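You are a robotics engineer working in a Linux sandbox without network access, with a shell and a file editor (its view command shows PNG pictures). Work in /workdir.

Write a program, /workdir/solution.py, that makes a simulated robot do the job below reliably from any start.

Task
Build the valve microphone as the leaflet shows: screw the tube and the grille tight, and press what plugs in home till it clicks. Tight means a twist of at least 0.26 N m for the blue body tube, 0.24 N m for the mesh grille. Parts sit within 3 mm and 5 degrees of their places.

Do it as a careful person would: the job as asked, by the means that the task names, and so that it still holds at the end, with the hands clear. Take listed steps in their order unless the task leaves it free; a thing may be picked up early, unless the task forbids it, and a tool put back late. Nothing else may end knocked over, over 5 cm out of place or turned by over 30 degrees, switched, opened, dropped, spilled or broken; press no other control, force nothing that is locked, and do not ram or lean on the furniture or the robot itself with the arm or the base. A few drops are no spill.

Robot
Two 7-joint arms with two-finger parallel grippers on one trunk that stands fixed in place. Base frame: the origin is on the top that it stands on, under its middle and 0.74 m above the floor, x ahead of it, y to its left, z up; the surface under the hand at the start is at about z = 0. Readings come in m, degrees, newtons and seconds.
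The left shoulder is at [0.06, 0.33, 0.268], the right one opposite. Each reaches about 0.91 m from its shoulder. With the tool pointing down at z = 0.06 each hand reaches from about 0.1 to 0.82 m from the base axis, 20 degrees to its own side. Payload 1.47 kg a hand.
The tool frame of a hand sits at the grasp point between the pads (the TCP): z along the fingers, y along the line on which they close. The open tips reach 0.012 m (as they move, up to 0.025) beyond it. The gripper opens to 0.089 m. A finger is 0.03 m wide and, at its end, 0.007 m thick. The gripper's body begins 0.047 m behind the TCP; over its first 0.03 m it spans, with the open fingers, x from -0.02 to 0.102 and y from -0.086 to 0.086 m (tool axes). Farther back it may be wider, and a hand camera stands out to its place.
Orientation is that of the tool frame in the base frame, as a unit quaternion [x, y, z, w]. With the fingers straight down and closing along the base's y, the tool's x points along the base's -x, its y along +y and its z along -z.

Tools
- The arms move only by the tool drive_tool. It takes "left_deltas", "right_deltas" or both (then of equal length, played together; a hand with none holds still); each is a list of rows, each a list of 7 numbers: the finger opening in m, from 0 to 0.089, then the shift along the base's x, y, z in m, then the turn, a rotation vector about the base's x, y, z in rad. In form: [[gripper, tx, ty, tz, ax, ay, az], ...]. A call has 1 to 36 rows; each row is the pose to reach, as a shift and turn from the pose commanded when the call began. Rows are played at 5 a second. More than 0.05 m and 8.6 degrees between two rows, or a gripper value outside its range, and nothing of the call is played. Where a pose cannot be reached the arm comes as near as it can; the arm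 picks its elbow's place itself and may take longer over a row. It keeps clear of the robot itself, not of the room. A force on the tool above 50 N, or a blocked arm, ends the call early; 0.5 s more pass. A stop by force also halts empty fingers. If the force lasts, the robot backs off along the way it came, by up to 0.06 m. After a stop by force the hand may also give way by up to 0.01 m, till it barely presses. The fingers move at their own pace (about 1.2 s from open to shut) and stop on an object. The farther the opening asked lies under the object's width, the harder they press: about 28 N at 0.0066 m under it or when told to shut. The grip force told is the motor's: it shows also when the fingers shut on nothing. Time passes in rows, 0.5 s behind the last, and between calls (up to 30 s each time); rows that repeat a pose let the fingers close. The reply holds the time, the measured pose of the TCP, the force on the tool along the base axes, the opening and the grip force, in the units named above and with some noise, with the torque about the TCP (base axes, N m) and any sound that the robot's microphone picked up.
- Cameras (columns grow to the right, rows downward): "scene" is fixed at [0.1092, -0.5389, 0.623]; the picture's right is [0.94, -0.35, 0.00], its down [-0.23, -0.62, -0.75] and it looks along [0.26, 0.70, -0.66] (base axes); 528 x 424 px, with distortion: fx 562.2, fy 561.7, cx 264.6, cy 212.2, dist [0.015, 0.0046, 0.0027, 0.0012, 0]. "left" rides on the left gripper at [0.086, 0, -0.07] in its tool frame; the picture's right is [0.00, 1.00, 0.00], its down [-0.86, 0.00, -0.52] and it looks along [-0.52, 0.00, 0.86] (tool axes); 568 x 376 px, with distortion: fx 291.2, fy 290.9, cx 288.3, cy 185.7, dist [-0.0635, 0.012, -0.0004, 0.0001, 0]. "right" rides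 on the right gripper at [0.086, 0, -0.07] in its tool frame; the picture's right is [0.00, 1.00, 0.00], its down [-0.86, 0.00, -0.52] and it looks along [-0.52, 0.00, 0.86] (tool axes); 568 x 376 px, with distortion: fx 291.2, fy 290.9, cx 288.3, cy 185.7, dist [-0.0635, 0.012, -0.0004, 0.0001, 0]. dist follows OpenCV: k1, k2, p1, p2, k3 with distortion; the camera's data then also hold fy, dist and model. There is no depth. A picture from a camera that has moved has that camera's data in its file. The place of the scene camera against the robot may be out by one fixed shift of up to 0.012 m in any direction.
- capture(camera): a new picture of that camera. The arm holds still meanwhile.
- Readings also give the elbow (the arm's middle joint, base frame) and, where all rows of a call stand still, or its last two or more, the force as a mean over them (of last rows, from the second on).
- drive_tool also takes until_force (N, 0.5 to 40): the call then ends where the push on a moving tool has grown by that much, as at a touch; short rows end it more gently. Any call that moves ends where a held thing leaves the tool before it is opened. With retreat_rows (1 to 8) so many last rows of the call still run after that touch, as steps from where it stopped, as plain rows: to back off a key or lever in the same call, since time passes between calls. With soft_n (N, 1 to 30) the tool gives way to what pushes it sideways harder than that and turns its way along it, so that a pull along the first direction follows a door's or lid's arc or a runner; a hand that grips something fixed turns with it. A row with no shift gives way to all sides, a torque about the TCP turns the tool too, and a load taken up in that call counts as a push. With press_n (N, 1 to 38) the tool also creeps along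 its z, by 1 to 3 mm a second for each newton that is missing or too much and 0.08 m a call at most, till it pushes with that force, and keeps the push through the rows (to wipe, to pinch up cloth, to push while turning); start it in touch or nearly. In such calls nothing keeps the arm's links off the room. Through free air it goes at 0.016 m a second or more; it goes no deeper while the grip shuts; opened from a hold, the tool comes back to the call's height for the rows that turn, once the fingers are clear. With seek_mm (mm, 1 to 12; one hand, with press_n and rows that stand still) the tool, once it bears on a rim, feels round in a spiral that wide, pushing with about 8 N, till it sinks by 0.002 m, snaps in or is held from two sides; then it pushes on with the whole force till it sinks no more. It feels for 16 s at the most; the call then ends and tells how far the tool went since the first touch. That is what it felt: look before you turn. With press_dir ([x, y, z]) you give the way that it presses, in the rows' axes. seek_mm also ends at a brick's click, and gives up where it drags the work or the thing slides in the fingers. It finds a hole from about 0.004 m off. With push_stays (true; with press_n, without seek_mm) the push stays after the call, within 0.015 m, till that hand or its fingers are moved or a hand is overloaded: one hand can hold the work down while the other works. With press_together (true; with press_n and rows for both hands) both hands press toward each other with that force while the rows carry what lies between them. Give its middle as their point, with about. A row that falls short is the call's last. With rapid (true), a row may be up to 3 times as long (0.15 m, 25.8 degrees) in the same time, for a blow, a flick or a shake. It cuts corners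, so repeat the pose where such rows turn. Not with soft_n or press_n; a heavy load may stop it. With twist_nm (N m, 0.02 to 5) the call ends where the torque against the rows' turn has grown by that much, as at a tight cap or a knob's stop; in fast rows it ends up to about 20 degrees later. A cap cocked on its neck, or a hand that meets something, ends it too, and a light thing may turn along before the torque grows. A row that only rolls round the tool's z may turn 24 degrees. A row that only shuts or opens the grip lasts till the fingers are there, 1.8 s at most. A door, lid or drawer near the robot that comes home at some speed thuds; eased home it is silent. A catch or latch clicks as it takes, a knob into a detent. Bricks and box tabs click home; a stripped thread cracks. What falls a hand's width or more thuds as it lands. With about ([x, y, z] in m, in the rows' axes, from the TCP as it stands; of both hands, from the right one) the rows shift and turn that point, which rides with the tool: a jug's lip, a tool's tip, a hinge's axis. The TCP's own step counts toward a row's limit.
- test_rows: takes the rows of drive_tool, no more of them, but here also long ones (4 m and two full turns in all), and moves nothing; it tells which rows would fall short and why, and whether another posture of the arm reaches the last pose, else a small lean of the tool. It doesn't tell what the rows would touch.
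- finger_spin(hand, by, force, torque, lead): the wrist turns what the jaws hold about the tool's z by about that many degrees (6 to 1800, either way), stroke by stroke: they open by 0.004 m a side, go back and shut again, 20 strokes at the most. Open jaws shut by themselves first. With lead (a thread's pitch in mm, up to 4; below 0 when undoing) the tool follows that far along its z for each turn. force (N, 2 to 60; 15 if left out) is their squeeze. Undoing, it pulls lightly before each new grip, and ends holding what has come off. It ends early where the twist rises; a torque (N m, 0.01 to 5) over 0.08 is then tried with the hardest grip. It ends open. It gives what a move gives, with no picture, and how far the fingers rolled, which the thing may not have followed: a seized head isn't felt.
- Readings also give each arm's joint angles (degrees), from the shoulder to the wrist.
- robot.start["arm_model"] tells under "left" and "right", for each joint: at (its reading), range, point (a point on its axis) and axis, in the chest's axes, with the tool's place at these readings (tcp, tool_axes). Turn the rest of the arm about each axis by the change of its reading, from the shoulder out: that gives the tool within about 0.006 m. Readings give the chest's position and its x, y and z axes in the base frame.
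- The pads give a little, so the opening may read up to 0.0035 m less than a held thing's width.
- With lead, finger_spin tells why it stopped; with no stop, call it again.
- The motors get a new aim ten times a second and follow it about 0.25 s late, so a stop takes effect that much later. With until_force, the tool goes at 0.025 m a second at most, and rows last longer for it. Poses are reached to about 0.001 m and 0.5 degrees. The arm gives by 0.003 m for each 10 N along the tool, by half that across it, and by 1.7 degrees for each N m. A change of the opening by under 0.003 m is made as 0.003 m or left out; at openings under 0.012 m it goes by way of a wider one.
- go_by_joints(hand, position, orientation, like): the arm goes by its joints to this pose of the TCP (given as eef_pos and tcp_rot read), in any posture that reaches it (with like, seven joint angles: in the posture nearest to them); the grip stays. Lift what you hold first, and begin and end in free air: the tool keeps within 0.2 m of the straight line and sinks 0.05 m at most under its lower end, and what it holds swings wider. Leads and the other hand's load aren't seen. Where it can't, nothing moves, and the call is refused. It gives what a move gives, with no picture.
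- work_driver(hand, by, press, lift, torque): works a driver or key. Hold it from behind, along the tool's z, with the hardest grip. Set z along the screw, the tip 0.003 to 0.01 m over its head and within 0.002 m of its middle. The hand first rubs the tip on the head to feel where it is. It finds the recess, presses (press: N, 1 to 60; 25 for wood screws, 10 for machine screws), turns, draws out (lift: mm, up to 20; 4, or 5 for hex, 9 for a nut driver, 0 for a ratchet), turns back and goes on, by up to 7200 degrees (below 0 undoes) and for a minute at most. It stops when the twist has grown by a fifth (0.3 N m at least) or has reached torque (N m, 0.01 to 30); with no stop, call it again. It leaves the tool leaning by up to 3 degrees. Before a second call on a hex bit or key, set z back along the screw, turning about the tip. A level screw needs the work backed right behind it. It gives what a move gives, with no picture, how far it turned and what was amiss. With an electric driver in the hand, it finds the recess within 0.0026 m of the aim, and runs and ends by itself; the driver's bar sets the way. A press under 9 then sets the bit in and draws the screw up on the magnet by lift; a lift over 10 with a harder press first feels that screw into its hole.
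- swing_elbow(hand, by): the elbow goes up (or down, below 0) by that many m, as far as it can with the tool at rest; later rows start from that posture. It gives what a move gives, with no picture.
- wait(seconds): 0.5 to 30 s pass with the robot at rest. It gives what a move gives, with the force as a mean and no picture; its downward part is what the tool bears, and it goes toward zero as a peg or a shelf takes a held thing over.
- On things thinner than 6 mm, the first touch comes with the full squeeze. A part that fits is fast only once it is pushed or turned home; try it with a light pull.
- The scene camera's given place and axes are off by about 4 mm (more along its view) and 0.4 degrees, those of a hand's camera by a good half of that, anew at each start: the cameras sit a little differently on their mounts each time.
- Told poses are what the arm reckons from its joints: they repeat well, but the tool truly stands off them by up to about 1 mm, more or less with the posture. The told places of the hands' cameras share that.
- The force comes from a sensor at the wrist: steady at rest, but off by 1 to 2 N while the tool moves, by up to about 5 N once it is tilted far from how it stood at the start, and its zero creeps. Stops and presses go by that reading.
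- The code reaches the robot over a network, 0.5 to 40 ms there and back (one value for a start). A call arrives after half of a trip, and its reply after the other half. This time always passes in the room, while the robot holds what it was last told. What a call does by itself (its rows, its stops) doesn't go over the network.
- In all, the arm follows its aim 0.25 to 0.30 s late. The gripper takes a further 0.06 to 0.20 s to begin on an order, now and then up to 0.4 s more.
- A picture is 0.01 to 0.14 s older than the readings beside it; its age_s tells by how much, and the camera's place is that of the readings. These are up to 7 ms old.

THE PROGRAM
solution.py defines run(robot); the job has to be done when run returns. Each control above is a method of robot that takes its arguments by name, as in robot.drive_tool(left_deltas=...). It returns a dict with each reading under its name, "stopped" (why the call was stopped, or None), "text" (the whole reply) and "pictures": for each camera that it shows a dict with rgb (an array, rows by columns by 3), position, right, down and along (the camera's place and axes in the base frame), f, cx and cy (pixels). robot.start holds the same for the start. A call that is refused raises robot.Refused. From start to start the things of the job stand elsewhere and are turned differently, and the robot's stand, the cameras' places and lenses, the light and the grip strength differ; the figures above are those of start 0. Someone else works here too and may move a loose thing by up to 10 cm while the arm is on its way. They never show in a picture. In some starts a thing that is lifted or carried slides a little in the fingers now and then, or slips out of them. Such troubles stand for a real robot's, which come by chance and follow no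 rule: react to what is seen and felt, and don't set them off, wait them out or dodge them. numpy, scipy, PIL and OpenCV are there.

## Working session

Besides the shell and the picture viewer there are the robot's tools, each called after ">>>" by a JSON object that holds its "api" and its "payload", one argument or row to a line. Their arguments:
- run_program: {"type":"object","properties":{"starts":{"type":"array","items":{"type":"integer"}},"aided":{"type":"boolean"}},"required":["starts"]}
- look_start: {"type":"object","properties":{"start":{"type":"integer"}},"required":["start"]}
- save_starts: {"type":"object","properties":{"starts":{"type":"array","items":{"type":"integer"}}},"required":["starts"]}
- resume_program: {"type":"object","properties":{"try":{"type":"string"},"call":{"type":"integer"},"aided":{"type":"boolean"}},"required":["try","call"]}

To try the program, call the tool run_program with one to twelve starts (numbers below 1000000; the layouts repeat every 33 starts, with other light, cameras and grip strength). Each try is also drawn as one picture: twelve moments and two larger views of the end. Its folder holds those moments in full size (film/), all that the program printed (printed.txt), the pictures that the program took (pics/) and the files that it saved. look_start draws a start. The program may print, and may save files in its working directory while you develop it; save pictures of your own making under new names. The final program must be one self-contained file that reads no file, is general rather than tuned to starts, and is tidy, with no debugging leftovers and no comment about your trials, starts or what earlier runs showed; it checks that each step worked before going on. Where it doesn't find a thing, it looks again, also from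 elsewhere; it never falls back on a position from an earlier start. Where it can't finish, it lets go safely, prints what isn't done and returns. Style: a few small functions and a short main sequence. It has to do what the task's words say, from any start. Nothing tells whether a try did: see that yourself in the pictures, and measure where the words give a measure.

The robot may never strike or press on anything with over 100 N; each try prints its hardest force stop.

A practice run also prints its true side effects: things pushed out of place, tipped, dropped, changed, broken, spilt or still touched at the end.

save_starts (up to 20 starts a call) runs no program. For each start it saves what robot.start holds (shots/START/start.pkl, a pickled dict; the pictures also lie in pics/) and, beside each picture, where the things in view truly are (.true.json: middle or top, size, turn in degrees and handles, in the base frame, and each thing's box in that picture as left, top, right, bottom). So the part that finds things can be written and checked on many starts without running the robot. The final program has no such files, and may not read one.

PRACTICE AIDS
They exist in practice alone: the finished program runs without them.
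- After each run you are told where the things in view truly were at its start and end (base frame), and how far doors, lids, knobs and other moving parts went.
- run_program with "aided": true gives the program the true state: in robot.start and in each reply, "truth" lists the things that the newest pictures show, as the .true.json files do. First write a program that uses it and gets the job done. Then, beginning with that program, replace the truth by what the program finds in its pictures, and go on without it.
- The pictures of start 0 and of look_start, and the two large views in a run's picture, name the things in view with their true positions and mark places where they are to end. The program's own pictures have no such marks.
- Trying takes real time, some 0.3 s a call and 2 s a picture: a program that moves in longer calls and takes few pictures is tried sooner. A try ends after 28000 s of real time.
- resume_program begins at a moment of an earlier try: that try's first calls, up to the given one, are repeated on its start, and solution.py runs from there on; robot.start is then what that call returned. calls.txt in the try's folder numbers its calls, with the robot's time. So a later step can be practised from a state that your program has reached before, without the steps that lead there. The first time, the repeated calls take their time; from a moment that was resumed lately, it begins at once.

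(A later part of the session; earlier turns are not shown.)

```bash
cd /workdir && cat src/50_robot.py src/55_grips.py
```

```text
# ---------------------------------------------------------------- the robot

OPEN, SHUT = 0.089, 0.0
NEVER = 100


class Trouble(Exception):
    """A step did not work."""


class Arm:
    """The kinematics of one arm, for many postures at once. Angles are in radians."""

    def __init__(self, model, chest):
        self.at, self.limits = np.radians(model["at"]), np.radians(model["range"]).T
        self.limits[0, 1] = np.radians(-55)  # the upper arm isn't to lean far back into unseen room
        self.axes, self.points = unit(np.array(model["axis"])), np.array(model["point"]) + chest
        self.tool = frame(np.array(model["tcp"]) + chest, model["tool_axes"][2], model["tool_axes"][0])

    def chain(self, joints):
        """The tool's pose, and a point on each joint's axis with that axis."""
        steps = np.tile(EYE, (len(joints), 7, 1, 1))
        turns = Rotation.from_rotvec(((joints - self.at)[..., None] * self.axes).reshape(-1, 3))
        steps[..., :3, :3] = turns.as_matrix().reshape(-1, 7, 3, 3)
        steps[..., :3, 3] = self.points - (steps[..., :3, :3] @ self.points[..., None])[..., 0]
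        for k in range(1, 7):
            steps[:, k] = steps[:, k - 1] @ steps[:, k]
        axes = (steps[..., :3, :3] @ self.axes[..., None])[..., 0]
        return steps[:, 6] @ self.tool, apply(steps, self.points[:, None])[:, :, 0], axes

    def balls(self, joints):
        """The middles of balls of 60 mm radius that make up the arm from the elbow to the wrist."""
        points = self.chain(joints)[1]
        return np.concatenate([np.linspace(points[:, a], points[:, b], n, axis=1) for a, b, n in ((2, 3, 1), (3, 4, 6), (4, 6, 3))], axis=1)

    def limbs(self, joints):
        points = self.chain(joints[None])[1][0]
        return [rod("black", width, -60, norm(b - a) / MM + more, axes=frame(a, b - a, [0.5, 0.6, 0.7]))
                for a, b, width, more in zip(points[[1, 3, 4]], points[[3, 4, 6]], (190, 160, 130), (60, 60, 0))]

    def solve(self, targets, like=None):
        """Joint angles for each target, near `like` or else in the easiest posture, and a cost for the strain."""
        if like is not None:
            return self._descend(targets, np.broadcast_to(like, (len(targets), 7)), False)
        wrist = targets[:, :3, 3] - 0.15 * targets[:, :3, 2] - self.points[0]
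        seeds = np.radians([[0, 10, 0, 120, 0, 50, 0], [-22, 5, 26, 150, 158, -25, 0], [22, 5, -26, 150, -158, -25, 0]])
        joints, targets = np.repeat(seeds, len(targets), axis=0), np.tile(targets, (len(seeds), 1, 1))
        joints[:, 0] += np.tile(np.arctan2(wrist[:, 1], wrist[:, 0]) * self.axes[0, 2], len(seeds))
        tool, _, axes = self.chain(joints)
        joints[:, 6] = (steps_to(tool, targets)[:, 3:] * axes[:, 6]).sum(1)
        joints, strain = self._descend(targets, joints, True)
        best = strain.reshape(len(seeds), -1).argmin(0) * len(wrist) + np.arange(len(wrist))
        return joints[best], strain[best]

    def _descend(self, targets, joints, afresh):
        low, high = self.limits + np.radians([[3], [-3]])
        for k in range(40):
            tool, points, axes = self.chain(joints)
            miss = steps_to(tool, targets) * [1, 1, 1, 0.3, 0.3, 0.3]
            J = np.concatenate([np.cross(axes, tool[:, None, :3, 3] - points), 0.3 * axes], axis=2).transpose(0, 2, 1)
            bound = np.arange(7) < (6 if afresh and k < 12 else 7)
            crowding = (np.maximum(joints - high + 0.2, 0) - np.maximum(low + 0.2 - joints, 0)) * bound
            wish = -(crowding + joints * [0, 0, 0.2, 0, 0.03, 0, 0] * afresh) * (k < 32)
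            lack = miss[..., None] - J @ wish[..., None]
            step = wish + (J.transpose(0, 2, 1) @ np.linalg.solve(J @ J.transpose(0, 2, 1) + 2e-4 * np.eye(6), lack))[..., 0]
            joints = joints + step / np.maximum(1, np.abs(step).max(1, keepdims=True) / 0.4)
            joints = np.where(bound, np.clip(joints, low, high), (joints + np.pi) % (2 * np.pi) - np.pi)
        strain = 40 * (crowding ** 2).sum(1) + 0.3 * joints[:, 2] ** 2 + 0.25 * joints[:, 4] ** 2
        return joints, np.where(norm(miss, axis=1) < 0.0007, strain, NEVER)


def steps_to(poses, targets):
    turns = Rotation.from_matrix(targets[:, :3, :3] @ poses[:, :3, :3].transpose(0, 2, 1))
    return np.c_[targets[:, :3, 3] - poses[:, :3, 3], turns.as_rotvec()]


class Hand:
    """One arm with its gripper and camera: what it last read, what it holds, and its plain moves."""

    def __init__(self, robot, side):
        self.robot, self.side, self.sign = robot, side, 1 if side == "left" else -1
        self.arm = Arm(robot.start["arm_model"][side], np.array(robot.start["chest position"]))
        self.cast, self.mount = colour_cast(robot.start["pictures"][side]), EYE
        self.grip, self.load, self.held, self.other = OPEN, None, EYE, None
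        self.read(robot.start)

    def read(self, reply):
        self.pose = shift(*reply[self.side + "_eef_pos"])
        self.pose[:3, :3] = Rotation.from_quat(reply[self.side + "_tcp_rot"]).as_matrix()
        self.joints = np.radians(reply[self.side + "_joint angles"])
        self.opening = reply[self.side + "_opening"]
        self.force = np.array(reply.get(self.side + "_mean force", reply[self.side + "_force"]))
        self.torque = np.array(reply[self.side + "_torque"])

    def call(self, control, **arguments):
        reply = getattr(self.robot, control)(**arguments)
        self.read(reply)
        self.other.read(reply)
        return reply

    def play(self, steps, **options):
        rows = [[float(self.grip)] + [float(x) for x in step] for step in steps]
        return self.call("drive_tool", **{self.side + "_deltas": rows}, **options)

    def move(self, target, pace=0.025, rest=1, **options):
        """Goes straight to the target with so many metres a row. Tells whether nothing stopped it."""
        while True:
            step = step_between(self.pose, target)
            count = int(max(norm(step[:3]) / pace, norm(step[3:]) / 0.12)) + 1
            shares = np.minimum(np.arange(1, count + rest + 1) / count, 1)[:36]
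            reply = self.play(shares[:, None] * step, **options)
            if reply["stopped"] or shares[-1] == 1 or norm(step_between(self.pose, target)) > norm(step) - 0.005:
                return not reply["stopped"]

    def move_exactly(self, target, pace=0.025):
        self.move(target, pace, rest=2)
        for _ in range(3):
            miss = step_between(self.pose, target)
            if norm(miss[:3]) > 0.0003 or norm(miss[3:]) > 0.006:
                self.play([0.6 * miss] * 2)

        if abs(opening - self.grip) > 0.0005:
            self.grip = np.clip(opening, SHUT, OPEN)
            self.play(np.zeros((3, 6)))

    def reach(self, target, grasp):
        """Feels its way to a grasp; after a touch it leaves room for the fingers to close."""
        if not self.move(target, 0.002, until_force=5):
            growth = finger_tip(grasp.width) - finger_tip(self.opening)
            self.move(self.pose @ shift(z=-0.001 - max(growth, 0)), 0.002)

    def grasp(self, name, held, width):
        """Closes on a part of this width that lies at `held` in the tool's frame."""
        self.set_grip(width - 0.0015 if name == "rubber ring" else SHUT)
        if not -0.004 < self.opening - width < 0.002:
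            raise Trouble(f"the fingers did not close on the {name} as they should")
        self.load, self.held = name, held

    def release(self, gap):
        self.load = None
        self.set_grip(self.opening + 2 * gap)

    def swing(self, joints):
        pose = self.arm.chain(joints[None])[0][0]
        try:
            self.call("go_by_joints", hand=self.side, position=pose[:3, 3].tolist(), like=np.degrees(joints).tolist(),
                      orientation=Rotation.from_matrix(pose[:3, :3]).as_quat().tolist())
        except self.robot.Refused:
            self.move(pose)

    def look(self):
        self.call("wait", seconds=0.5)
        picture = self.robot.capture(camera=self.side)["pictures"][self.side]
        return View(picture, self.pose @ CAMERA @ self.mount, placed(fingers(self.opening), self.pose), self.cast)

    def calibrate(self, views):
        """Finds how the camera truly sits on the hand from the finger tips in these views, and corrects the views."""
        tips = [(v, v.fingers[:2], lambda x, v=v: inv(v.pose @ nudge(EYE, x)), v.fingers[2:]) for v in views]
        offset = nudge(EYE, align(tips, spans((2, 2, 4, 0, 0, 0.25)), (14, 6, 3, 2))[0])
        self.mount = self.mount @ offset
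        for view in views:
            view.pose = view.pose @ offset
            view.blind = view.covered(view.fingers)

    def shapes(self):
        """The gripper and what it holds, where they are."""
        return placed(gripper(self.opening), self.pose) + placed(SHAPES.get(self.load, []), self.pose @ self.held)

    def body(self):
        return self.shapes() + self.arm.limbs(self.joints)


# ---------------------------------------------------------------- grips

DOWN = turn("y", 180)
ROUND = tuple(range(0, 360, 15))
Grasp = namedtuple("Grasp", "pose width gap cost")

# How a part is held for fitting: width, rolls round its axis, and heights on it of the finger tips, best first.
TOP_GRIPS = {
    "transformer": [(13.9, ROUND, (17, 18.5, 20, 21.5))],
    "capacitor": [(10.5, ROUND, (30.5, 32, 34))],
    "valve": [(16, ROUND, (30, 33, 36))],
    "circuit board": [(11.6, (90, 270), (73, 76)), (22, (0, 180), (77.5,))],
    "rubber ring": [(55, ROUND, (0.5, 2))],
    "tube": [(51.8, ROUND, (52, 58, 64))],
    "brass ring": [(56.4, ROUND, (0.5, 2, 3.5))],
    "capsule": [(32, (0, 180), (17, 20, 22))],
    "grille": [(53, ROUND, (22, 28, 34))],
    "post": [(13.9, (0, 180), (102, 110)), (7.8, (90, 270), (102, 110))],
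    "pop screen": [(7, (90, 270), (82, 88))],
}
# How a lying part is taken across: width, rolls, heights on it up to which the fingers reach, and how far they pass its axis.
SIDE_GRIPS = {
    "transformer": [(13.9, ROUND, (15.5, 14, 17), (6, 4.5, 3))],
    "capacitor": [(10.5, ROUND, (27, 22, 17), (4.5, 3.5, 2.5))],
    "valve": [(16, ROUND, (27, 22, 32), (7, 5, 3.5))],
    "circuit board": [(30, (0, 180), (68, 60, 50, 40, 30), (6, 4.5, 3, 2, 1.2))],
    "tube": [(51.8, ROUND, (46, 38, 54, 30), (14, 9, 5))],
    "capsule": [(11.8, (0, 180), (8.5, 7), (5, 3.5))],
    "grille": [(54, ROUND, (18, 24, 12), (14, 9, 5))],
    "post": [(13.9, (0, 180), (78, 60), (3, 2)), (7.8, (90, 270), (78, 60), (6, 4))],
    "pop screen": [(20.6, (0, 180), (20, 16), (6, 4))],
}


def grasp(width, gap, cost, roll, pitch, height, across=0.0, depth=0.0):
    """A grasp in a part's frame: the point of its axis at this height lies so far across the pads and behind their tips."""
    at_pads = shift(across * MM, 0, finger_tip(width * MM) - depth * MM)
    return Grasp(turn("z", roll) @ shift(z=height * MM) @ turn("y", pitch) @ DOWN @ inv(at_pads), width * MM, gap * MM, cost)


@cache
def top_grasps(name):
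    """The rubber ring is taken by the corners of slanted fingers, since it goes down past all that stands on the head."""
    pitches = {-40: 0.3, 54: 0} if name == "rubber ring" else {0: 0}
    return [grasp(width, gap, 0.4 * k + 0.3 * j + 0.1 * (6 - gap) + cost, roll, pitch, tip, -15 * np.sign(pitch))
            for k, (width, rolls, tips) in enumerate(TOP_GRIPS[name])
            for (j, tip), roll, (pitch, cost), gap in product(enumerate(tips), rolls, pitches.items(), (6, 3.5))]


@cache
def side_grasps(name):
    options = []
    for width, rolls, edges, depths in SIDE_GRIPS.get(name, []):
        for (j, edge), (k, depth), roll, side, lean, gap in product(enumerate(edges), enumerate(depths), rolls, (-1, 1),
                                                                    (0, -12, 12, -24, 24), (6, 3.5)):
            slant = np.tan(np.radians(lean))
            edge -= max(slant * depth, -slant * (width / 2 + 6))
            cost = 0.25 * j + 2 * (1 - depth / depths[0]) + abs(lean) / 12 + 0.15 * (6 - gap)
            if (side, lean) != (1, -24):  # there the camera would be in the other hand's way
                options.append(grasp(width, gap, cost, roll, side * (90 + lean), edge, 15 * side, depth))
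    return options


@cache
def foot_grasps(name):
    """Grasps for a part that stands on its head."""
    width = SIDE_GRIPS[name][0][0]
    return [grasp(width, 6, abs(pitch) / 25, roll, 180 + pitch, 17) for roll, pitch in product(ROUND, (0, -15, 15))]


@cache
def cloud(opening):
    """Points on the gripper, opened by so many mm, and the room that each should have."""
    shapes = gripper(min(opening * MM, OPEN))
    fineness = [(0.004, 0.003)] * 2 + [(0.008, 0.003)] * 2 + [(0.014, 0.008)] * 2 + [(0.021, 0.012)] * 6
    patches = [skin(shape, spacing) for shape, (spacing, _) in zip(shapes, fineness)]
    return np.concatenate(patches), np.repeat([margin for _, margin in fineness], [len(p) for p in patches])


def crowding(room, margin):
    """A cost for each row of clearances: nothing where all have their margin, 10 at a touch."""
    return 10 * np.square(np.maximum(1 - room / margin, 0)).reshape(len(room), -1).max(1)


def cheapest(cost, further):
    """The index with the least cost + further(indices), and that sum. The second part is only worked out where it may matter."""
    best, least = None, NEVER
    order = np.argsort(cost)
    for chunk in np.array_split(order, len(order) // 80 + 1):
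        if not len(chunk) or cost[chunk[0]] >= least:
            break
        total = cost[chunk] + further(chunk)
        if total.min() < least:
            best, least = chunk[total.argmin()], total.min()
    return best, least
```

```bash
cd /workdir && cat src/60_bench.py src/70_taking.py src/80_fitting.py
```

```text
# ---------------------------------------------------------------- the work place

MAST = [bar("black", 220, 60, 0, 150), bar("black", 240, 60, 0, 900, at=(-80, 0))]
UNSEEN = [bar("black", 400, 500, 0, 480, at=(-260, y)) for y in (-700, 700)]
PARKED = np.radians([-55, 0, 0, 100, 0, 80, 0])


class Clutter:
    """Room kept over all that isn't bare table: the farther in from the table's visible wood, the higher."""

    CORNER, CELL = np.array([0.0, -0.9]), 0.01

    def __init__(self, views=(), shapes=()):
        cells = np.moveaxis(np.mgrid[:80, :180, :1], 0, -1)[:, :, 0] * self.CELL + np.r_[self.CORNER, 0]
        free = (cells[..., 0] < 0.17) | (not views)
        for view in views:
            column, row = np.moveaxis(np.clip(view.project(cells) + 0.5, 0, view.size - 1).astype(int), -1, 0)
            wood = (np.abs(cv2.blur(view.colours, (5, 5)) - WOOD) < [0.12, 0.15, 1.0]).all(2)
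            free |= (wood & ~view.blind)[row, column] & (norm(cells - view.pose[:3, 3] * [1, 1, 0], axis=2) < 0.3)
        if shapes:
            free |= Solid(shapes).distance(cells + [0, 0, 0.01]) < 0.02
        free = cv2.morphologyEx(np.uint8(free), cv2.MORPH_CLOSE, np.ones((5, 5)))
        free = cv2.morphologyEx(free, cv2.MORPH_OPEN, np.ones((5, 5)))
        self.depth = (cv2.distanceTransform(1 - free, cv2.DIST_L2, 5) - cv2.distanceTransform(free, cv2.DIST_L2, 5)) * self.CELL

    def distance(self, points):
        i, j = np.moveaxis(np.clip((points[..., :2] - self.CORNER) / self.CELL + 0.5, 0, [79, 179]).astype(int), -1, 0)
        depth = self.depth[i, j]
        return np.maximum(np.maximum(-depth, 0.55 * (points[..., 2] - 0.06 - 1.5 * depth)), points[..., 2] - 0.27)


class Bench:
    """The two hands and all that is known of the table."""

    def __init__(self, robot):
        self.hands = left, right = Hand(robot, "left"), Hand(robot, "right")
        left.other, right.other = right, left
        self.places, self.fitted, self.clutter = {}, {}, Clutter()
        self.fixed = [rod("white", 130, 0, 330, at=hand.arm.points[0, :2] / MM) for hand in self.hands] + MAST + UNSEEN

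    def poses(self):
        return self.places | {name: self.places["base"] @ T for name, T in self.fitted.items()}

    def shapes(self, but=()):
        return shapes_of(self.poses(), but)

    def room(self, points, but=(), more=()):
        """How far each point is from the table and from the things on it, as far as 0.1 m."""
        low, high = points.reshape(-1, 3).min(0), points.reshape(-1, 3).max(0)
        near = [s for s in self.shapes(but) + self.fixed + list(more)
                if norm(s.pose[:3, 3] - np.clip(s.pose[:3, 3], low, high)) < norm(s.half) + 0.03]
        room = np.minimum(np.minimum(points[..., 2], 0.1), self.clutter.distance(points))
        return np.minimum(room, Solid(near).distance(points)) if near else room

    def effort(self, hand, poses, opening, backs=(0,), but=(), more=(), way=None, spare=0.0):
        """A cost for each pose of the tool, reached from so far back along it: for lack of room and for a strained arm."""
        joints, cost = hand.arm.solve(poses)
        cost += 10 * np.square(np.maximum(1 - (self.room(hand.arm.balls(joints), but, more) - 0.04) / 0.04, 0)).max(1)
        ways = np.stack([backed(poses, back, way) for back in backs], axis=1)
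        if backs[-1]:
            cost = np.maximum(cost, 0.7 * hand.arm.solve(ways[:, -1], joints)[1])
        millimetres = np.rint(np.broadcast_to(opening, len(poses)) / MM).astype(int)
        for size in np.unique(millimetres):
            chosen = (millimetres == size) & (cost < NEVER)
            if chosen.any():
                points, margin = cloud(size)
                cost[chosen] += crowding(self.room(apply(ways[chosen], points) + [0, 0, 0.0025], but, more), margin + spare)
        return cost

    def travel(self, hand, target, back=0.0, way=None):
        """Brings the tool through free air to so far behind the target, in the posture that suits the target."""
        goal = backed(target, back, way)
        near, strain = hand.arm.solve(np.array([goal, target]), hand.joints)
        if strain.max() < 4 and np.abs(near[0] - hand.joints).max() < 0.6 and self._clearance(hand, np.linspace(hand.joints, near[0], 8)).min() > 0.001:
            hand.move(goal, rest=0)
        else:
            self.swing(hand, hand.arm.solve(goal[None], hand.arm.solve(target[None])[0])[0][0])
        if norm(step_between(hand.pose, goal) * [1, 1, 1, 0.1, 0.1, 0.1]) > 0.008:
            raise Trouble(f"the {hand.side} arm did not get where it should")

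    def swing(self, hand, joints):
        """Takes the arm to this posture by the way that has most room."""
        routes = [self._route(hand, joints, *how) for how in product((0, 0.12, 0.17, 0.22, 0.27, 0.32, 0.38), (False, True))]
        merit, stops = max(routes, key=lambda route: route[0])
        note("route", merit * 1000)
        for stop in stops:
            if np.abs(stop - hand.joints).max() > 0.06 or norm(hand.arm.chain(stop[None])[0][0, :3, 3] - hand.pose[:3, 3]) > 0.004:
                hand.swing(stop)

    def _route(self, hand, joints, height, straight):
        """A way that rises to this height, crosses and comes down: its merit and the joint angles at its stops."""
        ends = np.array([hand.joints, joints])
        raised = hand.arm.chain(ends)[0]
        raised[:, 2, 3] = np.maximum(raised[:, 2, 3], height)
        corners = hand.arm.solve(raised, ends)[0]
        stops = np.linspace(*corners, int(np.abs((corners[1] - corners[0]) / ([0.7] * 6 + [1.6])).max()) + 2)
        if straight:
            poses = hand.arm.chain(stops)[0]
            poses[:, :3, 3] = np.linspace(*poses[[0, -1], :3, 3], len(stops))
            stops = hand.arm.solve(poses, stops)[0]
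        stops = np.r_[ends[:1], stops, ends[1:]]
        path = np.concatenate(np.linspace(stops[:-1], stops[1:], 8, axis=1))
        room = self._clearance(hand, path)
        length = norm(np.diff(hand.arm.chain(path)[0][:, :3, 3], axis=0), axis=1).sum() + 0.1 * np.abs(np.diff(stops, axis=0)).sum()
        return min(room[8:-8].min(), 0.04) + min(room.min(), 0.003) - 0.02 * length, stops[1:]

    def _clearance(self, hand, path):
        """For each posture, the room that the arm, its gripper and its load have."""
        points, more = cloud(round(hand.opening / MM))[0][::4], hand.other.body()
        if hand.load:
            points = np.r_[points, apply(hand.held, surface(hand.load)[0][::20])]
        return np.minimum(self.room(apply(hand.arm.chain(path)[0], points), more=more).min(1),
                          self.room(hand.arm.balls(path), more=more).min(1) - 0.05)

    def park(self, hand):
        if np.abs(hand.joints - PARKED)[:6].max() > 0.2:
            self.swing(hand, PARKED)

    def survey(self, hand):
        """Pictures straight down on this hand's half of the table."""
        views = []
        self.park(hand.other)
        for y in (0.48, 0.29, 0.1):
            self.travel(hand, frame([0.31, hand.sign * y, 0.36], [0, 0, -1], [0, 1, 0]) @ inv(CAMERA))
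            views.append(hand.look())
        return views

    def vantage(self, hand, sights, wish, distances=(0.14, 0.18, 0.23), slopes=(25, 40, 55)):
        """Brings the camera to where it sees these points, from the direction that wish(directions) costs least."""
        middle, more = sights.mean(0), hand.other.body()
        cameras = np.array([shift(*middle) @ turn("z", bearing) @ turn("x", -90 - slope) @ shift(z=-distance) @ turn("z", roll) @ turn("x", aim)
                            for bearing, slope, distance, roll, aim in product(range(0, 360, 20), slopes, distances, (0, 90, 180, 270), (0, -18))])
        poses, rays = cameras @ inv(CAMERA), middle - cameras[:, :3, 3]
        screen = Solid([s for s in self.shapes() + more if s.paint != "glass"])

        def further(k):
            hidden = screen.hides(np.tile(sights, (len(k), 1)), np.repeat(cameras[k, :3, 3], len(sights), axis=0))
            return self.effort(hand, poses[k], hand.opening, (0, 0.03), more=more, spare=0.02) + 4 * hidden.reshape(len(k), -1).mean(1)

        best, _ = cheapest(10 * norm(rays, axis=1) + wish(unit(rays)) + 0.6 * poses[:, 2, 2], further)
        if best is not None:
            self.travel(hand, poses[best])


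def backed(poses, back, way=None):
    """Tool poses drawn back along their own z, or else along the given way."""
    return poses @ shift(z=-back) if way is None else shift(*back * np.asarray(way)) @ poses


# ---------------------------------------------------------------- taking parts

SURE = 0.45
IN_HAND = (1.5, 0.3, 1.5, 0.5, 4, 0.5)
BETWEEN_ARMS = (1.2, 1.2, 1.2, 0.3, 0.3, 0.3)


def note(*words):
    pass


def take_stock(bench):
    """Surveys the table and finds everything on it."""
    views = []
    for hand in bench.hands[::-1]:
        seen = bench.survey(hand)
        hand.calibrate(seen)
        views += seen
    for name in SHAPES:
        bench.places[name], merit = search(name, views, bench.places)[0]
        note("found", name, merit)
    bench.clutter = Clutter(views, bench.shapes())


def is_round(name):
    return TOP_GRIPS[name][0][1] == ROUND


def choose_grasp(bench, name, hands):
    """The cheapest way to take a resting part: its cost, the hand, the grasp and the part's pose as that grasp counts it."""
    T = bench.places[name]
    if "ring" in name and way_of(T) == 2:
        T = T @ shift(z=0.0065) @ turn("x", 180)
    if is_round(name) and way_of(T) == 1:
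        T = frame(T[:3, 3], T[:3, 2], UP)
    grasps = (top_grasps, side_grasps, foot_grasps)[way_of(T)](name)
    poses, openings = T @ np.array([g.pose for g in grasps]), np.array([g.width + 2 * g.gap for g in grasps])
    cost = np.array([g.cost for g in grasps]) + 2 * (1 + poses[:, 2, 2]) + NEVER * (poses[:, 2, 2] > -0.4)
    choices = []
    for hand in hands:
        turning = 0.3 * norm(steps_to(hand.pose[None], poses)[:, 3:], axis=1) * (len(hands) == 1)
        best, least = cheapest(cost + turning, lambda k: bench.effort(hand, poses[k], openings[k], (0, 0.015, 0.04, 0.08), [name]))
        if best is not None:
            choices.append((least + norm(T[:3, 3] - hand.arm.points[0]), hand, grasps[best], T))
    if not choices:
        raise Trouble(f"no hand reaches the {name}")
    return min(choices, key=lambda choice: choice[0])


def pick(bench, name):
    """Takes a part off the table, looking twice on the way down, and gives the hand that holds it."""
    cost, hand, grasp, T = choose_grasp(bench, name, bench.hands)
    note("pick", name, hand.side, cost, grasp.cost)
    bench.park(hand.other)
    views = []
    for back in (0.08, 0.03):
        bench.travel(hand, T @ grasp.pose, back)
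        hand.set_grip(grasp.width + 2 * grasp.gap)
        views.append(hand.look())
        bench.places[name], merit = settle(name, T, views, bench.poses())
        note("seen", name, merit, bench.places[name], T)
        if merit < SURE:
            raise Trouble(f"the {name} has moved")
        cost, hand, grasp, T = choose_grasp(bench, name, [hand])
    bench.travel(hand, T @ grasp.pose, 0.02)
    hand.reach(T @ grasp.pose, grasp)
    hand.grasp(name, inv(hand.pose) @ T, grasp.width)
    del bench.places[name]
    hand.move(hand.pose @ shift(z=-0.05), 0.01)
    feel_load(hand)
    return hand


def feel_load(hand):
    """Looks at how the part sits between the fingers."""
    view = hand.look()
    T, found = fit(placed(SHAPES[hand.load], hand.held), hand.pose, [view], IN_HAND)
    note("in hand", hand.load, found, T @ hand.held, hand.pose @ hand.held)
    hand.held = inv(hand.pose) @ T @ hand.held


def hand_over(bench, giver):
    """Passes a part to the other hand, which takes it by its top end, and gives that hand."""
    taker, name = giver.other, giver.load
    part = giver.held
    if is_round(name):
        part = giver.held = frame(part[:3, 3], part[:3, 2], UP if abs(part[2, 2]) < 0.8 else EYE[0, :3])
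    solid, grasps = Solid(gripper(giver.opening)), top_grasps(name)

    def closeness(grasp):
        points, margin = cloud(round((grasp.width + 2 * grasp.gap) / MM))
        room = solid.distance(apply(part @ grasp.pose, points))
        return grasp.cost + crowding(room[None] + 0.001, margin)[0] - (part @ grasp.pose)[2, 0]

    grasp = min(grasps, key=closeness)
    between = part @ grasp.pose
    pair = frame(between[:3, 3], UP - between[:3, 2], UP + between[:3, 2] + 0.01 * between[:3, 0])
    spots = np.array([shift(x, y, z) @ turn("z", bearing) @ frame([0, 0, 0], [0, -giver.sign, 0], -UP) @ turn("z", lean) @ inv(pair)
                      for x, y, z, bearing, lean in product((0.26, 0.32, 0.38), np.arange(-0.16, 0.25, 0.08), (0.09, 0.13, 0.17, 0.22),
                                                            (-30, 0, 30), (0, -30, 30))])

    def efforts(k):
        return (bench.effort(giver, spots[k], giver.opening, (0, 0.03, 0.06), spare=0.025)
                + bench.effort(taker, spots[k] @ between, grasp.width + 2 * grasp.gap, (0, 0.03, 0.06, 0.1), spare=0.025)
                + crowding(bench.room(apply(spots[k] @ part, surface(name)[0][::20])), 0.04))

    best, cost = cheapest(12 * spots[:, 2, 3] + 3 * np.abs(spots[:, 1, 3]), efforts)
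    note("hand over", name, closeness(grasp), cost, spots[best][:3, 3])
    bench.travel(giver, spots[best])
    taker.set_grip(grasp.width + 2 * grasp.gap)
    own, views = giver.look(), []
    for back in (0.08, 0.025):
        bench.travel(taker, giver.pose @ giver.held @ grasp.pose, back)
        views.append(taker.look())
    T = sight_load(giver, own, views)
    bench.travel(taker, T @ grasp.pose, 0.015)
    taker.reach(T @ grasp.pose, grasp)
    taker.grasp(name, inv(taker.pose) @ T, grasp.width)
    giver.release(0.006)
    giver.move(giver.pose @ shift(z=-0.06), 0.015)
    feel_load(taker)
    bench.park(giver)
    return taker


def sight_load(holder, own, views):
    """Where the other arm has to expect the held part, from the holder's view and from the other arm's."""
    shapes, tips = placed(SHAPES[holder.load], holder.held), fingers(holder.opening)
    pivot = shift(*middle_of(shapes))

    def part(x):
        return nudge(pivot, x[:6]) @ inv(pivot)

    def tool(x):
        return nudge(holder.pose, x[6:])

    near = placed(tips, holder.pose)
    targets = [(own, shapes, lambda x: inv(own.pose) @ holder.pose @ part(x), own.fingers)]
    for v in views:
        targets.append((v, shapes, lambda x, v=v: inv(v.pose) @ tool(x) @ part(x), v.fingers + near))
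        targets.append((v, tips[:2], lambda x, v=v: inv(v.pose) @ tool(x), v.fingers + near[2:] + placed(shapes, holder.pose)))
    x, found = align(targets, spans(IN_HAND, BETWEEN_ARMS))
    note("sight load", found, x[:3] / MM, np.degrees(x[3:6]), x[6:9] / MM)
    return tool(x) @ part(x) @ holder.held


# ---------------------------------------------------------------- fitting parts

# Where each part's lower end comes to sit on the base, and the height at which it meets what takes it, in mm.
SEATS = {
    "transformer": (-11.3, -7.6, 77.5, 84), "capacitor": (-9.85, 9.1, 77.5, 84), "valve": (12.65, 0, 77.5, 84),
    "circuit board": (0, 0, 77.6, 84), "rubber ring": (0, 0, 62, 77.6), "tube": (0, 0, 68, 77.6),
    "brass ring": (0, 0, 148, 164), "capsule": (0, 0, 166, 173.6), "grille": (0, 0, 154, 164),
    "post": (56.6, 0, 12, 35.3), "pop screen": (56.6, 0, 117, 137),
}


def choose_seat(bench, hand):
    """The held part's place on the base, rolled so that the hand has most room there."""
    name = hand.load
    seats = np.array([shift(*np.array(SEATS[name][:3]) * MM) @ turn("z", roll) for roll in (ROUND if is_round(name) else (0, 180))])
    poses = bench.places["base"] @ seats @ inv(hand.held)
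    cost = bench.effort(hand, poses, hand.opening + 0.007, (0, 0.01, 0.03, 0.06), way=UP)
    note("seat", name, np.sort(cost)[:3])
    return seats[cost.argmin()]


def tool_over(bench, hand, seat, height):
    """The tool's pose that holds the part so high over where it first meets its place."""
    return bench.places["base"] @ shift(z=SEATS[hand.load][3] * MM - seat[2, 3] + height) @ seat @ inv(hand.held)


def relate(bench, hand):
    """Looks with both cameras and corrects how the part sits in the hand and where the base stands for that hand."""
    own, watch = hand.look(), hand.other.look()
    load, base = placed(SHAPES[hand.load], hand.held), bench.places["base"]
    built = SHAPES["base"] + shapes_of(bench.fitted)
    pivot, head = shift(*middle_of(load)), shift(z=0.08)

    def part(x):
        return hand.pose @ nudge(pivot, x[:6]) @ inv(pivot)

    def stand(x):
        return base @ nudge(head, x[6:12]) @ inv(head)

    targets = []
    for view in (own, watch):
        def camera(x, view=view):
            return inv(nudge(view.pose, x[12:] * (view is watch)))
        screen = view.fingers + placed(gripper(hand.opening)[:8], hand.pose) * (view is watch)
        targets += [(view, load, lambda x, camera=camera: camera(x) @ part(x), screen + placed(built, base)),
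                    (view, built, lambda x, camera=camera: camera(x) @ stand(x), screen + placed(load, hand.pose))]
    x, found = align(targets, spans(IN_HAND, (1.5, 1.5, 1, 0.2, 0.2, 1.5), BETWEEN_ARMS), (6, 3, 2, 2))
    hand.held, bench.places["base"] = inv(hand.pose) @ part(x) @ hand.held, stand(x)
    note("relate", hand.load, found, x[:3] / MM, np.degrees(x[3:6]), x[6:9] / MM, np.degrees(x[9:12]), x[12:15] / MM, hand.pose @ hand.held)
    return found


def present(bench, hand, height=0.005):
    """Holds the part true over its place, with the other hand watching from the side. Gives its place on the base."""
    seat = choose_seat(bench, hand)
    tops = [apply(T, surface(name)[0])[:, 2].max() for name, T in bench.fitted.items()]
    clear = max(max(tops, default=0) - SEATS[hand.load][3] * MM, 0) + 0.008
    bench.travel(hand, tool_over(bench, hand, seat, 0), clear, UP)
    sights = apply(hand.pose @ hand.held, np.array([[0, 0, 0], [0, 0, 0.005]]))
    sights = np.r_[sights, sights - [0, 0, clear - 0.002]]
    bench.vantage(hand.other, sights, lambda ways: 3 * np.abs(ways @ hand.pose[:3, 0]) - ways[:, 2])
    relate(bench, hand)
    for lift in (clear, height):
        hand.move(tool_over(bench, hand, seat, lift), 0.01)
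    relate(bench, hand)
    hand.move_exactly(tool_over(bench, hand, seat, 0.002))
    return seat
```

```bash
cd /workdir && cat tail.py e1.py e2.py mk.sh lg.sh edit.py devlib.py t15.py build.py truthlib.py
```

```text
# ================================================================ development only
import pickle, time, os, traceback, json
np.set_printoptions(precision=2, suppress=True, linewidth=200)
TN = {'transformer': 'copper transformer', 'capacitor': 'red capacitor', 'valve': 'glass valve', 'circuit board': 'circuit board', 'rubber ring': 'rubber ring', 'tube': 'blue body tube', 'brass ring': 'brass ring', 'capsule': 'gold capsule', 'grille': 'mesh grille', 'post': 'metal post', 'pop screen': 'pop screen', 'base': 'microphone base', 'beige board': 'beige parts board', 'purple board': 'purple parts board'}


class Spy:
    def __init__(self, robot, count=0):
        self.robot, self.start, self.Refused, self.count, self.truth, self.time, self.pics = robot, robot.start, robot.Refused, count, {}, 0, 0
        self.log = open('log.txt', 'w')

    def say(self, text):
        self.log.write(text + '\n'); self.log.flush()

    def __getattr__(self, control):
        def call(**a):
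            brief = {k: (f'{len(v)}x' + str(np.array(v[-1]) * [1e3, 1e3, 1e3, 1e3, 57.3, 57.3, 57.3]) if 'deltas' in k else np.array(v) if isinstance(v, list) else v) for k, v in a.items() if k not in ('orientation', 'like', 'position')}
            try:
                r = getattr(self.robot, control)(**a)
            except self.robot.Refused as e:
                self.count += 1
                self.say(f'  #{self.count} REFUSED {control} {brief}: {e}'); raise
            self.count += 1
            for t in r.get('truth', []):
                self.truth[t['name']] = t
            if control == 'capture':
                self.say(f'  #{self.count} capture {a["camera"]}'); return r
            side = a.get('hand') or ('left' if 'left_deltas' in a else 'right')
            self.time = r['time']
            extra = [l for l in r['text'].split('\n') if not l.startswith(('left_', 'right_', 'chest', 'time')) and 'joints allow' not in l]
            self.say(f'  #{self.count} t={r["time"]:.1f} {control} ' + ' '.join(f'{k}={v}' for k, v in brief.items()) + f' -> p={np.array(r[side + "_eef_pos"]) * 1000} F={np.array(r.get(side + "_mean force", r[side + "_force"]))} M={np.array(r[side + "_torque"])} w={r[side + "_opening"] * 1000:.1f} g={r[side + "_finger_force"]} '
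                     + (f'q={np.array(r[side + "_joint angles"]).round(0)} ' if control == 'go_by_joints' else '') + ' | '.join(extra))
            return r
        return call


def centre_of(name, T):
    p = surface(name)[0]
    return apply(T, ((p.min(0) + p.max(0)) / 2)[None])[0]


def note(*words):
    out, name = [], next((w for w in words if isinstance(w, str) and w in SHAPES), None)
    for w in words:
        if isinstance(w, np.ndarray) and w.shape == (4, 4) and name:
            out.append(f'c={(centre_of(name, w) * 1000).round(1)} tilt={np.degrees(np.arccos(np.clip(w[2, 2], -1, 1))):.1f}')
        else:
            out.append(f'{w:.2f}' if isinstance(w, (float, np.floating)) else str(w))
    t = SPY.truth.get(TN.get(name))
    if t and any(isinstance(w, np.ndarray) and w.shape == (4, 4) for w in words):
        out.append(f'TRUE {np.array(t["centre"]) * 1000} tilt={t["tilt"]} yaw={t["yaw"]}')
    SPY.say(' '.join(out))


_look = Hand.look


def look(self):
    view = _look(self)
    pickle.dump(dict(rgb=np.uint8(view.rgb.clip(0, 255)), pose=view.pose, side=self.side, tool=self.pose, opening=self.opening, load=self.load, held=self.held, other=[tuple(s) for s in self.other.shapes()],
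                     places=BENCH.poses(), truth=dict(SPY.truth), mount=self.mount, cast=self.cast, focal=view.focal, centre=view.centre, dist=view.dist), open(f'view{SPY.count:04d}.pkl', 'wb'))
    return view


Hand.look = look


def checkpoint(label):
    state = dict(places=BENCH.places, fitted=BENCH.fitted, depth=BENCH.clutter.depth, count=SPY.count, start={k: v for k, v in FIRST.items() if k != 'truth'},
                 hands=[{k: v for k, v in h.__dict__.items() if k not in ('robot', 'other', 'arm')} for h in BENCH.hands])
    pickle.dump(state, open(f'state{SPY.count}.pkl', 'wb'))
    SPY.say(f'== CHECKPOINT {SPY.count} {label} cpu={time.process_time():.0f}')


def begin(robot, resume=None):
    global SPY, BENCH, FIRST
    SPY = Spy(robot)
    if resume:
        state = pickle.load(open(resume, 'rb'))
        SPY.count, now, SPY.start = state['count'], robot.start, state['start']
    FIRST = SPY.start
    BENCH = Bench(SPY)
    if resume:
        BENCH.places, BENCH.fitted, BENCH.clutter.depth = state['places'], state['fitted'], state['depth']
        for h, d in zip(BENCH.hands, state['hands']):
            h.__dict__.update(d)
    return BENCH


def heard(reply):
    return 'heard' in reply['text']


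def run(robot):
    bench = begin(robot, RESUME)
    try:
        if not RESUME:
            take_stock(bench)
        for name in SEATS:
            if name in bench.fitted:
                continue
            checkpoint(name)
            lying = way_of(bench.places[name]) and 'ring' not in name
            hand = pick(bench, name)
            if lying:
                hand = hand_over(bench, hand)
            checkpoint('held')
            seat = present(bench, hand)
            checkpoint('presented')
            if 'ring' in name:
                hand.move(bench.places['base'] @ seat @ inv(hand.held), 0.002, until_force=4)
            elif name in ('tube', 'grille'):
                hand.play(np.zeros((10, 6)), press_n=8, seek_mm=3)
                note('set on', name, hand.pose @ hand.held)
                hand.other.look()
                hand.call('finger_spin', hand=hand.side, by=720, force=25, torque=0.3, lead=2)
            else:
                reply = hand.play(np.zeros((10, 6)), press_n=8, seek_mm=3)
                for force in (8, 12, 16, 20, 25, 30):
                    if not heard(reply):
                        reply = hand.play(np.zeros((8, 6)), press_n=force)
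                note(list(reply.keys()))
            note('pressed', name, hand.pose @ hand.held)
            hand.other.look()
            hand.call('wait', seconds=0.5)
            hand.release(0.0035)
            bench.fitted[name] = seat
            hand.move(hand.pose @ shift(z=-0.07), 0.015)
            hand.other.look()
            note('left', name, bench.poses()[name])
    except Exception:
        print(traceback.format_exc())


RESUME = None


def run(robot):
    bench = begin(robot)
    for hand in bench.hands:
        hand.other.swing(np.radians([0, -10, 0, 110, 0, 60, 0]))
        s = hand.sign
        for at, way in (([0.5, 0.3 * s, 0.55], [-0.8, 0.5 * s, -0.6]), ([0.45, 0.1 * s, 0.6], [-0.2, 1 * s, -0.6]), ([0.45, 0.35 * s, 0.55], [-0.8, 0.8 * s, -0.6]), ([0.3, 0.3 * s, 0.6], [1, 0.3 * s, -0.5])):
            T = frame(at, way, np.cross([0, 0, -1], way)) 
            options = np.array([T @ turn('z', r) @ inv(CAMERA) for r in (0, 90, 180, 270)])
            q, strain = hand.arm.solve(options)
            note(strain)
            if strain.min() < NEVER:
                hand.swing(q[strain.argmin()])
                hand.look()
#!/bin/bash
# usage: mk.sh experiment.py  -> solution.py = mic.py + tail.py + experiment
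cd /workdir && python build.py && cat mic.py tail.py $1 > solution.py && python -c "import solution"
#!/bin/bash
# notes and unusual calls of a run
grep -v "^  #.*\(go_by_joints hand=[a-z]* ->.*\] *$\| wait .*g=[0-9.]* *$\|capture\)" /workdir/runs/$1*/log.txt | grep -v "^  #[0-9]* t=[0-9.]* drive_tool [a-z_]*=[0-9]*x\[[^]]*\] -> .*g=[0-9.]* *$" | grep -v "^  #.*until_force=5 -> .*g=[0-9.]* *$" | grep -v "^route [1-9][0-9]" | cut -c1-${2:-400}
import glob
def sub(file, old, new, count=1):
    p=glob.glob(f'/workdir/src/{file}*.py')[0] if file[0].isdigit() else f'/workdir/{file}'
    s=open(p).read()
    assert s.count(old)>=1, f'not found in {p}: {old[:60]}'
    assert count!=1 or s.count(old)==1, f'ambiguous in {p}: {old[:60]}'
    open(p,'w').write(s.replace(old,new))
def between(file, start, end, new):
    p=glob.glob(f'/workdir/src/{file}*.py')[0] if file[0].isdigit() else f'/workdir/{file}'
    s=open(p).read(); assert s.count(start)==1, f'{start} x{s.count(start)}'; i=s.index(start); j=s.index(end,i+1) if end else len(s)
    open(p,'w').write(s[:i]+new+s[j:])
import pickle,cv2,numpy as np,time,glob
from mic import *
from mont import mont
np.set_printoptions(precision=2,suppress=True,linewidth=200)
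def toolpose(w,h):
    T=shift(*w[h+'_eef_pos']); T[:3,:3]=Rotation.from_quat(w[h+'_tcp_rot']).as_matrix(); return T
def campose(p):
    T=shift(*p['position']); T[:3,:3]=Rotation.from_matrix(np.c_[p['right'],p['down'],p['along']]).as_matrix(); return T
def mkview(e,white=(1,1,1),mode='cam',mount=EYE):
    n,h,az,el,r=e; p=r['pictures'][h]; C=campose(p)
    if mode=='tool': C=toolpose(r['w'],h)@CAMERA
    w=r['w'][h+'_opening'] if 'w' in r else 0.0887
    v=View(p,C@mount,placed(fingers(w),C@inv(CAMERA)),white); v.raw=p['rgb']; v.hand=h; v.name=n; v.truth={t['name']:t for t in r.get('truth',[])}; v.tool=C@inv(CAMERA); v.opening=w
    return v
def overlay(v,shapes,T,out=380,half=None,centre=None,others=(),screen=None,gamma=0.8):
    s=Sight(v,shapes,inv(v.pose)@T,(v.fingers if screen is None else screen)+list(others),2)
    if len(s.at)<2: return np.zeros((out,out,3),np.uint8)
    u=(s.at.min(0)+s.at.max(0))/2 if centre is None else v.project(np.array([centre]))[0]
    half=half or (np.ptp(s.at,axis=0).max()*0.6+3); k=out/(2*half)
    M=np.array([[-k,0,out/2+k*u[0]],[0,-k,out/2+k*u[1]]])
    im=cv2.warpAffine(v.raw[...,::-1].copy(),M,(out,out),flags=cv2.INTER_CUBIC); im=(255*(im/255.)**gamma).astype(np.uint8)
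    for p in s.at@M[:,:2].T+M[:,2]: cv2.circle(im,(int(p[0]*16),int(p[1]*16)),14,(0,255,0),-1,cv2.LINE_AA,4)
    return im
TN={'transformer':'copper transformer','capacitor':'red capacitor','valve':'glass valve','circuit board':'circuit board','rubber ring':'rubber ring','tube':'blue body tube','brass ring':'brass ring','capsule':'gold capsule','grille':'mesh grille','post':'metal post','pop screen':'pop screen','base':'microphone base'}
MOUNTS=pickle.load(open('/workdir/mounts.pkl','rb'))
def views(run,idx=None):
    s=int(run.split('start')[1]); L=pickle.load(open(f'/workdir/runs/{run}/log.pkl','rb'))
    return [mkview(L[i],white=cast(s,L[i][1]),mount=nudge(EYE,MOUNTS[s,L[i][1]])) for i in (range(len(L)) if idx is None else idx)]
def extent(shapes):
    pts=np.concatenate([skin(s,0.001) for s in shapes]); return (pts.min(0)+pts.max(0))/2
def from_truth(name,t,shapes=None):
    shapes=shapes or SHAPES[name]; c=inv(shift(*extent(shapes))); out=[]
    for k in range(4):
        if t['tilt']<30 or t['tilt']>150: out.append(shift(*t['centre'])@turn('z',t['yaw']+90*k)@turn('y',t['tilt'])@c)
        else: out.append(shift(*t['centre'])@turn('z',t['yaw']+90*k)@turn('y',t['tilt'])@c)
    return out
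def best_from_truth(name,V,shapes=None,doubt=(1,1,1,2,2,3)):
    t=[v.truth[TN[name]] for v in V if TN[name] in v.truth][0]; shapes=shapes or SHAPES[name]
    res=[fit(shapes,T,V,doubt,reaches=(6,3,2)) for T in from_truth(name,t,shapes)]
    return max(res,key=lambda r:r[1].mean())

import functools
@functools.lru_cache(None)
def cast(s,h): return colour_cast(pickle.load(open(f'/workdir/shots/{s}/start.pkl','rb'))['pictures'][h])

BASE=SHAPES['base']; TN.update({'beige board':'beige parts board','purple board':'purple parts board'})

def rview(run,n):
    d=pickle.load(open(glob.glob(f'/workdir/runs/{run}*/view{n:04d}.pkl')[0],'rb'))
    pic=dict(rgb=d['rgb'],f=d['focal'][0],fy=d['focal'][1],cx=d['centre'][0],cy=d['centre'][1],dist=d['dist'])
    v=View(pic,d['pose'],placed(fingers(d['opening']),d['tool']),(1,1,1))
    v.rgb=d['rgb'].astype(np.float32)+0.5; v.colours=colours(v.rgb); v.raw=d['rgb']; v.d=d; v.truth=d['truth']; v.tool=d['tool']
    v.other=[Shape(*s) for s in d['other']]
    return v
def crop(v,centre,half,out=380,gamma=0.8):
    u=v.project(np.array([centre]))[0]; k=out/(2*half)
    M=np.array([[-k,0,out/2+k*u[0]],[0,-k,out/2+k*u[1]]])
    im=cv2.warpAffine(v.raw[...,::-1].copy(),M,(out,out),flags=cv2.INTER_CUBIC); return (255*(im/255.)**gamma).astype(np.uint8)
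from devlib import *
from multiprocessing import Pool
import sys
names=sys.argv[1].split(',') if len(sys.argv)>1 else ['base','beige board','purple board','tube','pop screen','post','grille','circuit board','rubber ring','brass ring','capsule','capacitor','transformer','valve']
def one(s):
    V=[v for v in views(f'007_start{s}') if v.name=='survey']; out={}
    tr={}; known={}
    for v in V[::-1]: tr.update(v.truth)
    for n in names:
        t0=time.time(); res=search(n,V,known); known[n]=res[0][0]; t=tr[TN[n]]; c=extent(SHAPES[n])
        err=[norm(apply(T,c[None])[0]-t['centre'])*1000 for T,m in res]
        T,m=res[0]; e=err[0]
        dt=np.degrees(np.arccos(min(1,T[2,2])))-t['tilt']
        if n in FLAT: dt=(np.degrees(np.arctan2(T[1,0],T[0,0]))-t['yaw']+(90 if n=='base' else -90)+180)%360-180
        other=max([r[1] for r,x in zip(res,err) if x>25]+[0])
        v=min(V,key=lambda v:norm(v.pose[:2,3]-T[:2,3]+[0.02,0]))
        out[n]=(f"{m:.2f}/{other:.2f} {e:3.0f} {dt:4.0f}",time.time()-t0,overlay(v,SHAPES[n],T,out=110),T)
    return out
if __name__=='__main__':
    with Pool(2) as p: R=p.map(one,range(11))
    for n in names: print(f'{n[:8]:8}',' |'.join(r[n][0] for r in R),'%.1fs'%np.mean([r[n][1] for r in R]))
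    mont([r[n][2] for r in R for n in names],'v/a.png',len(names),1,['']*200)
    if len(sys.argv)==1: pickle.dump([{n:r[n][3] for n in names} for r in R],open('found7.pkl','wb'))
import glob
open('/workdir/mic.py','w').write(''.join(open(f).read() for f in sorted(glob.glob('/workdir/src/*.py'))).rstrip()+'\n')
import json,pickle
def truth(s):
    d={}
    for c in ['scene','left','right']:
        for t in json.load(open(f'/workdir/shots/{s}/pics/000_{c}.true.json'))['things']: d[t['name']]=t
    return d
```

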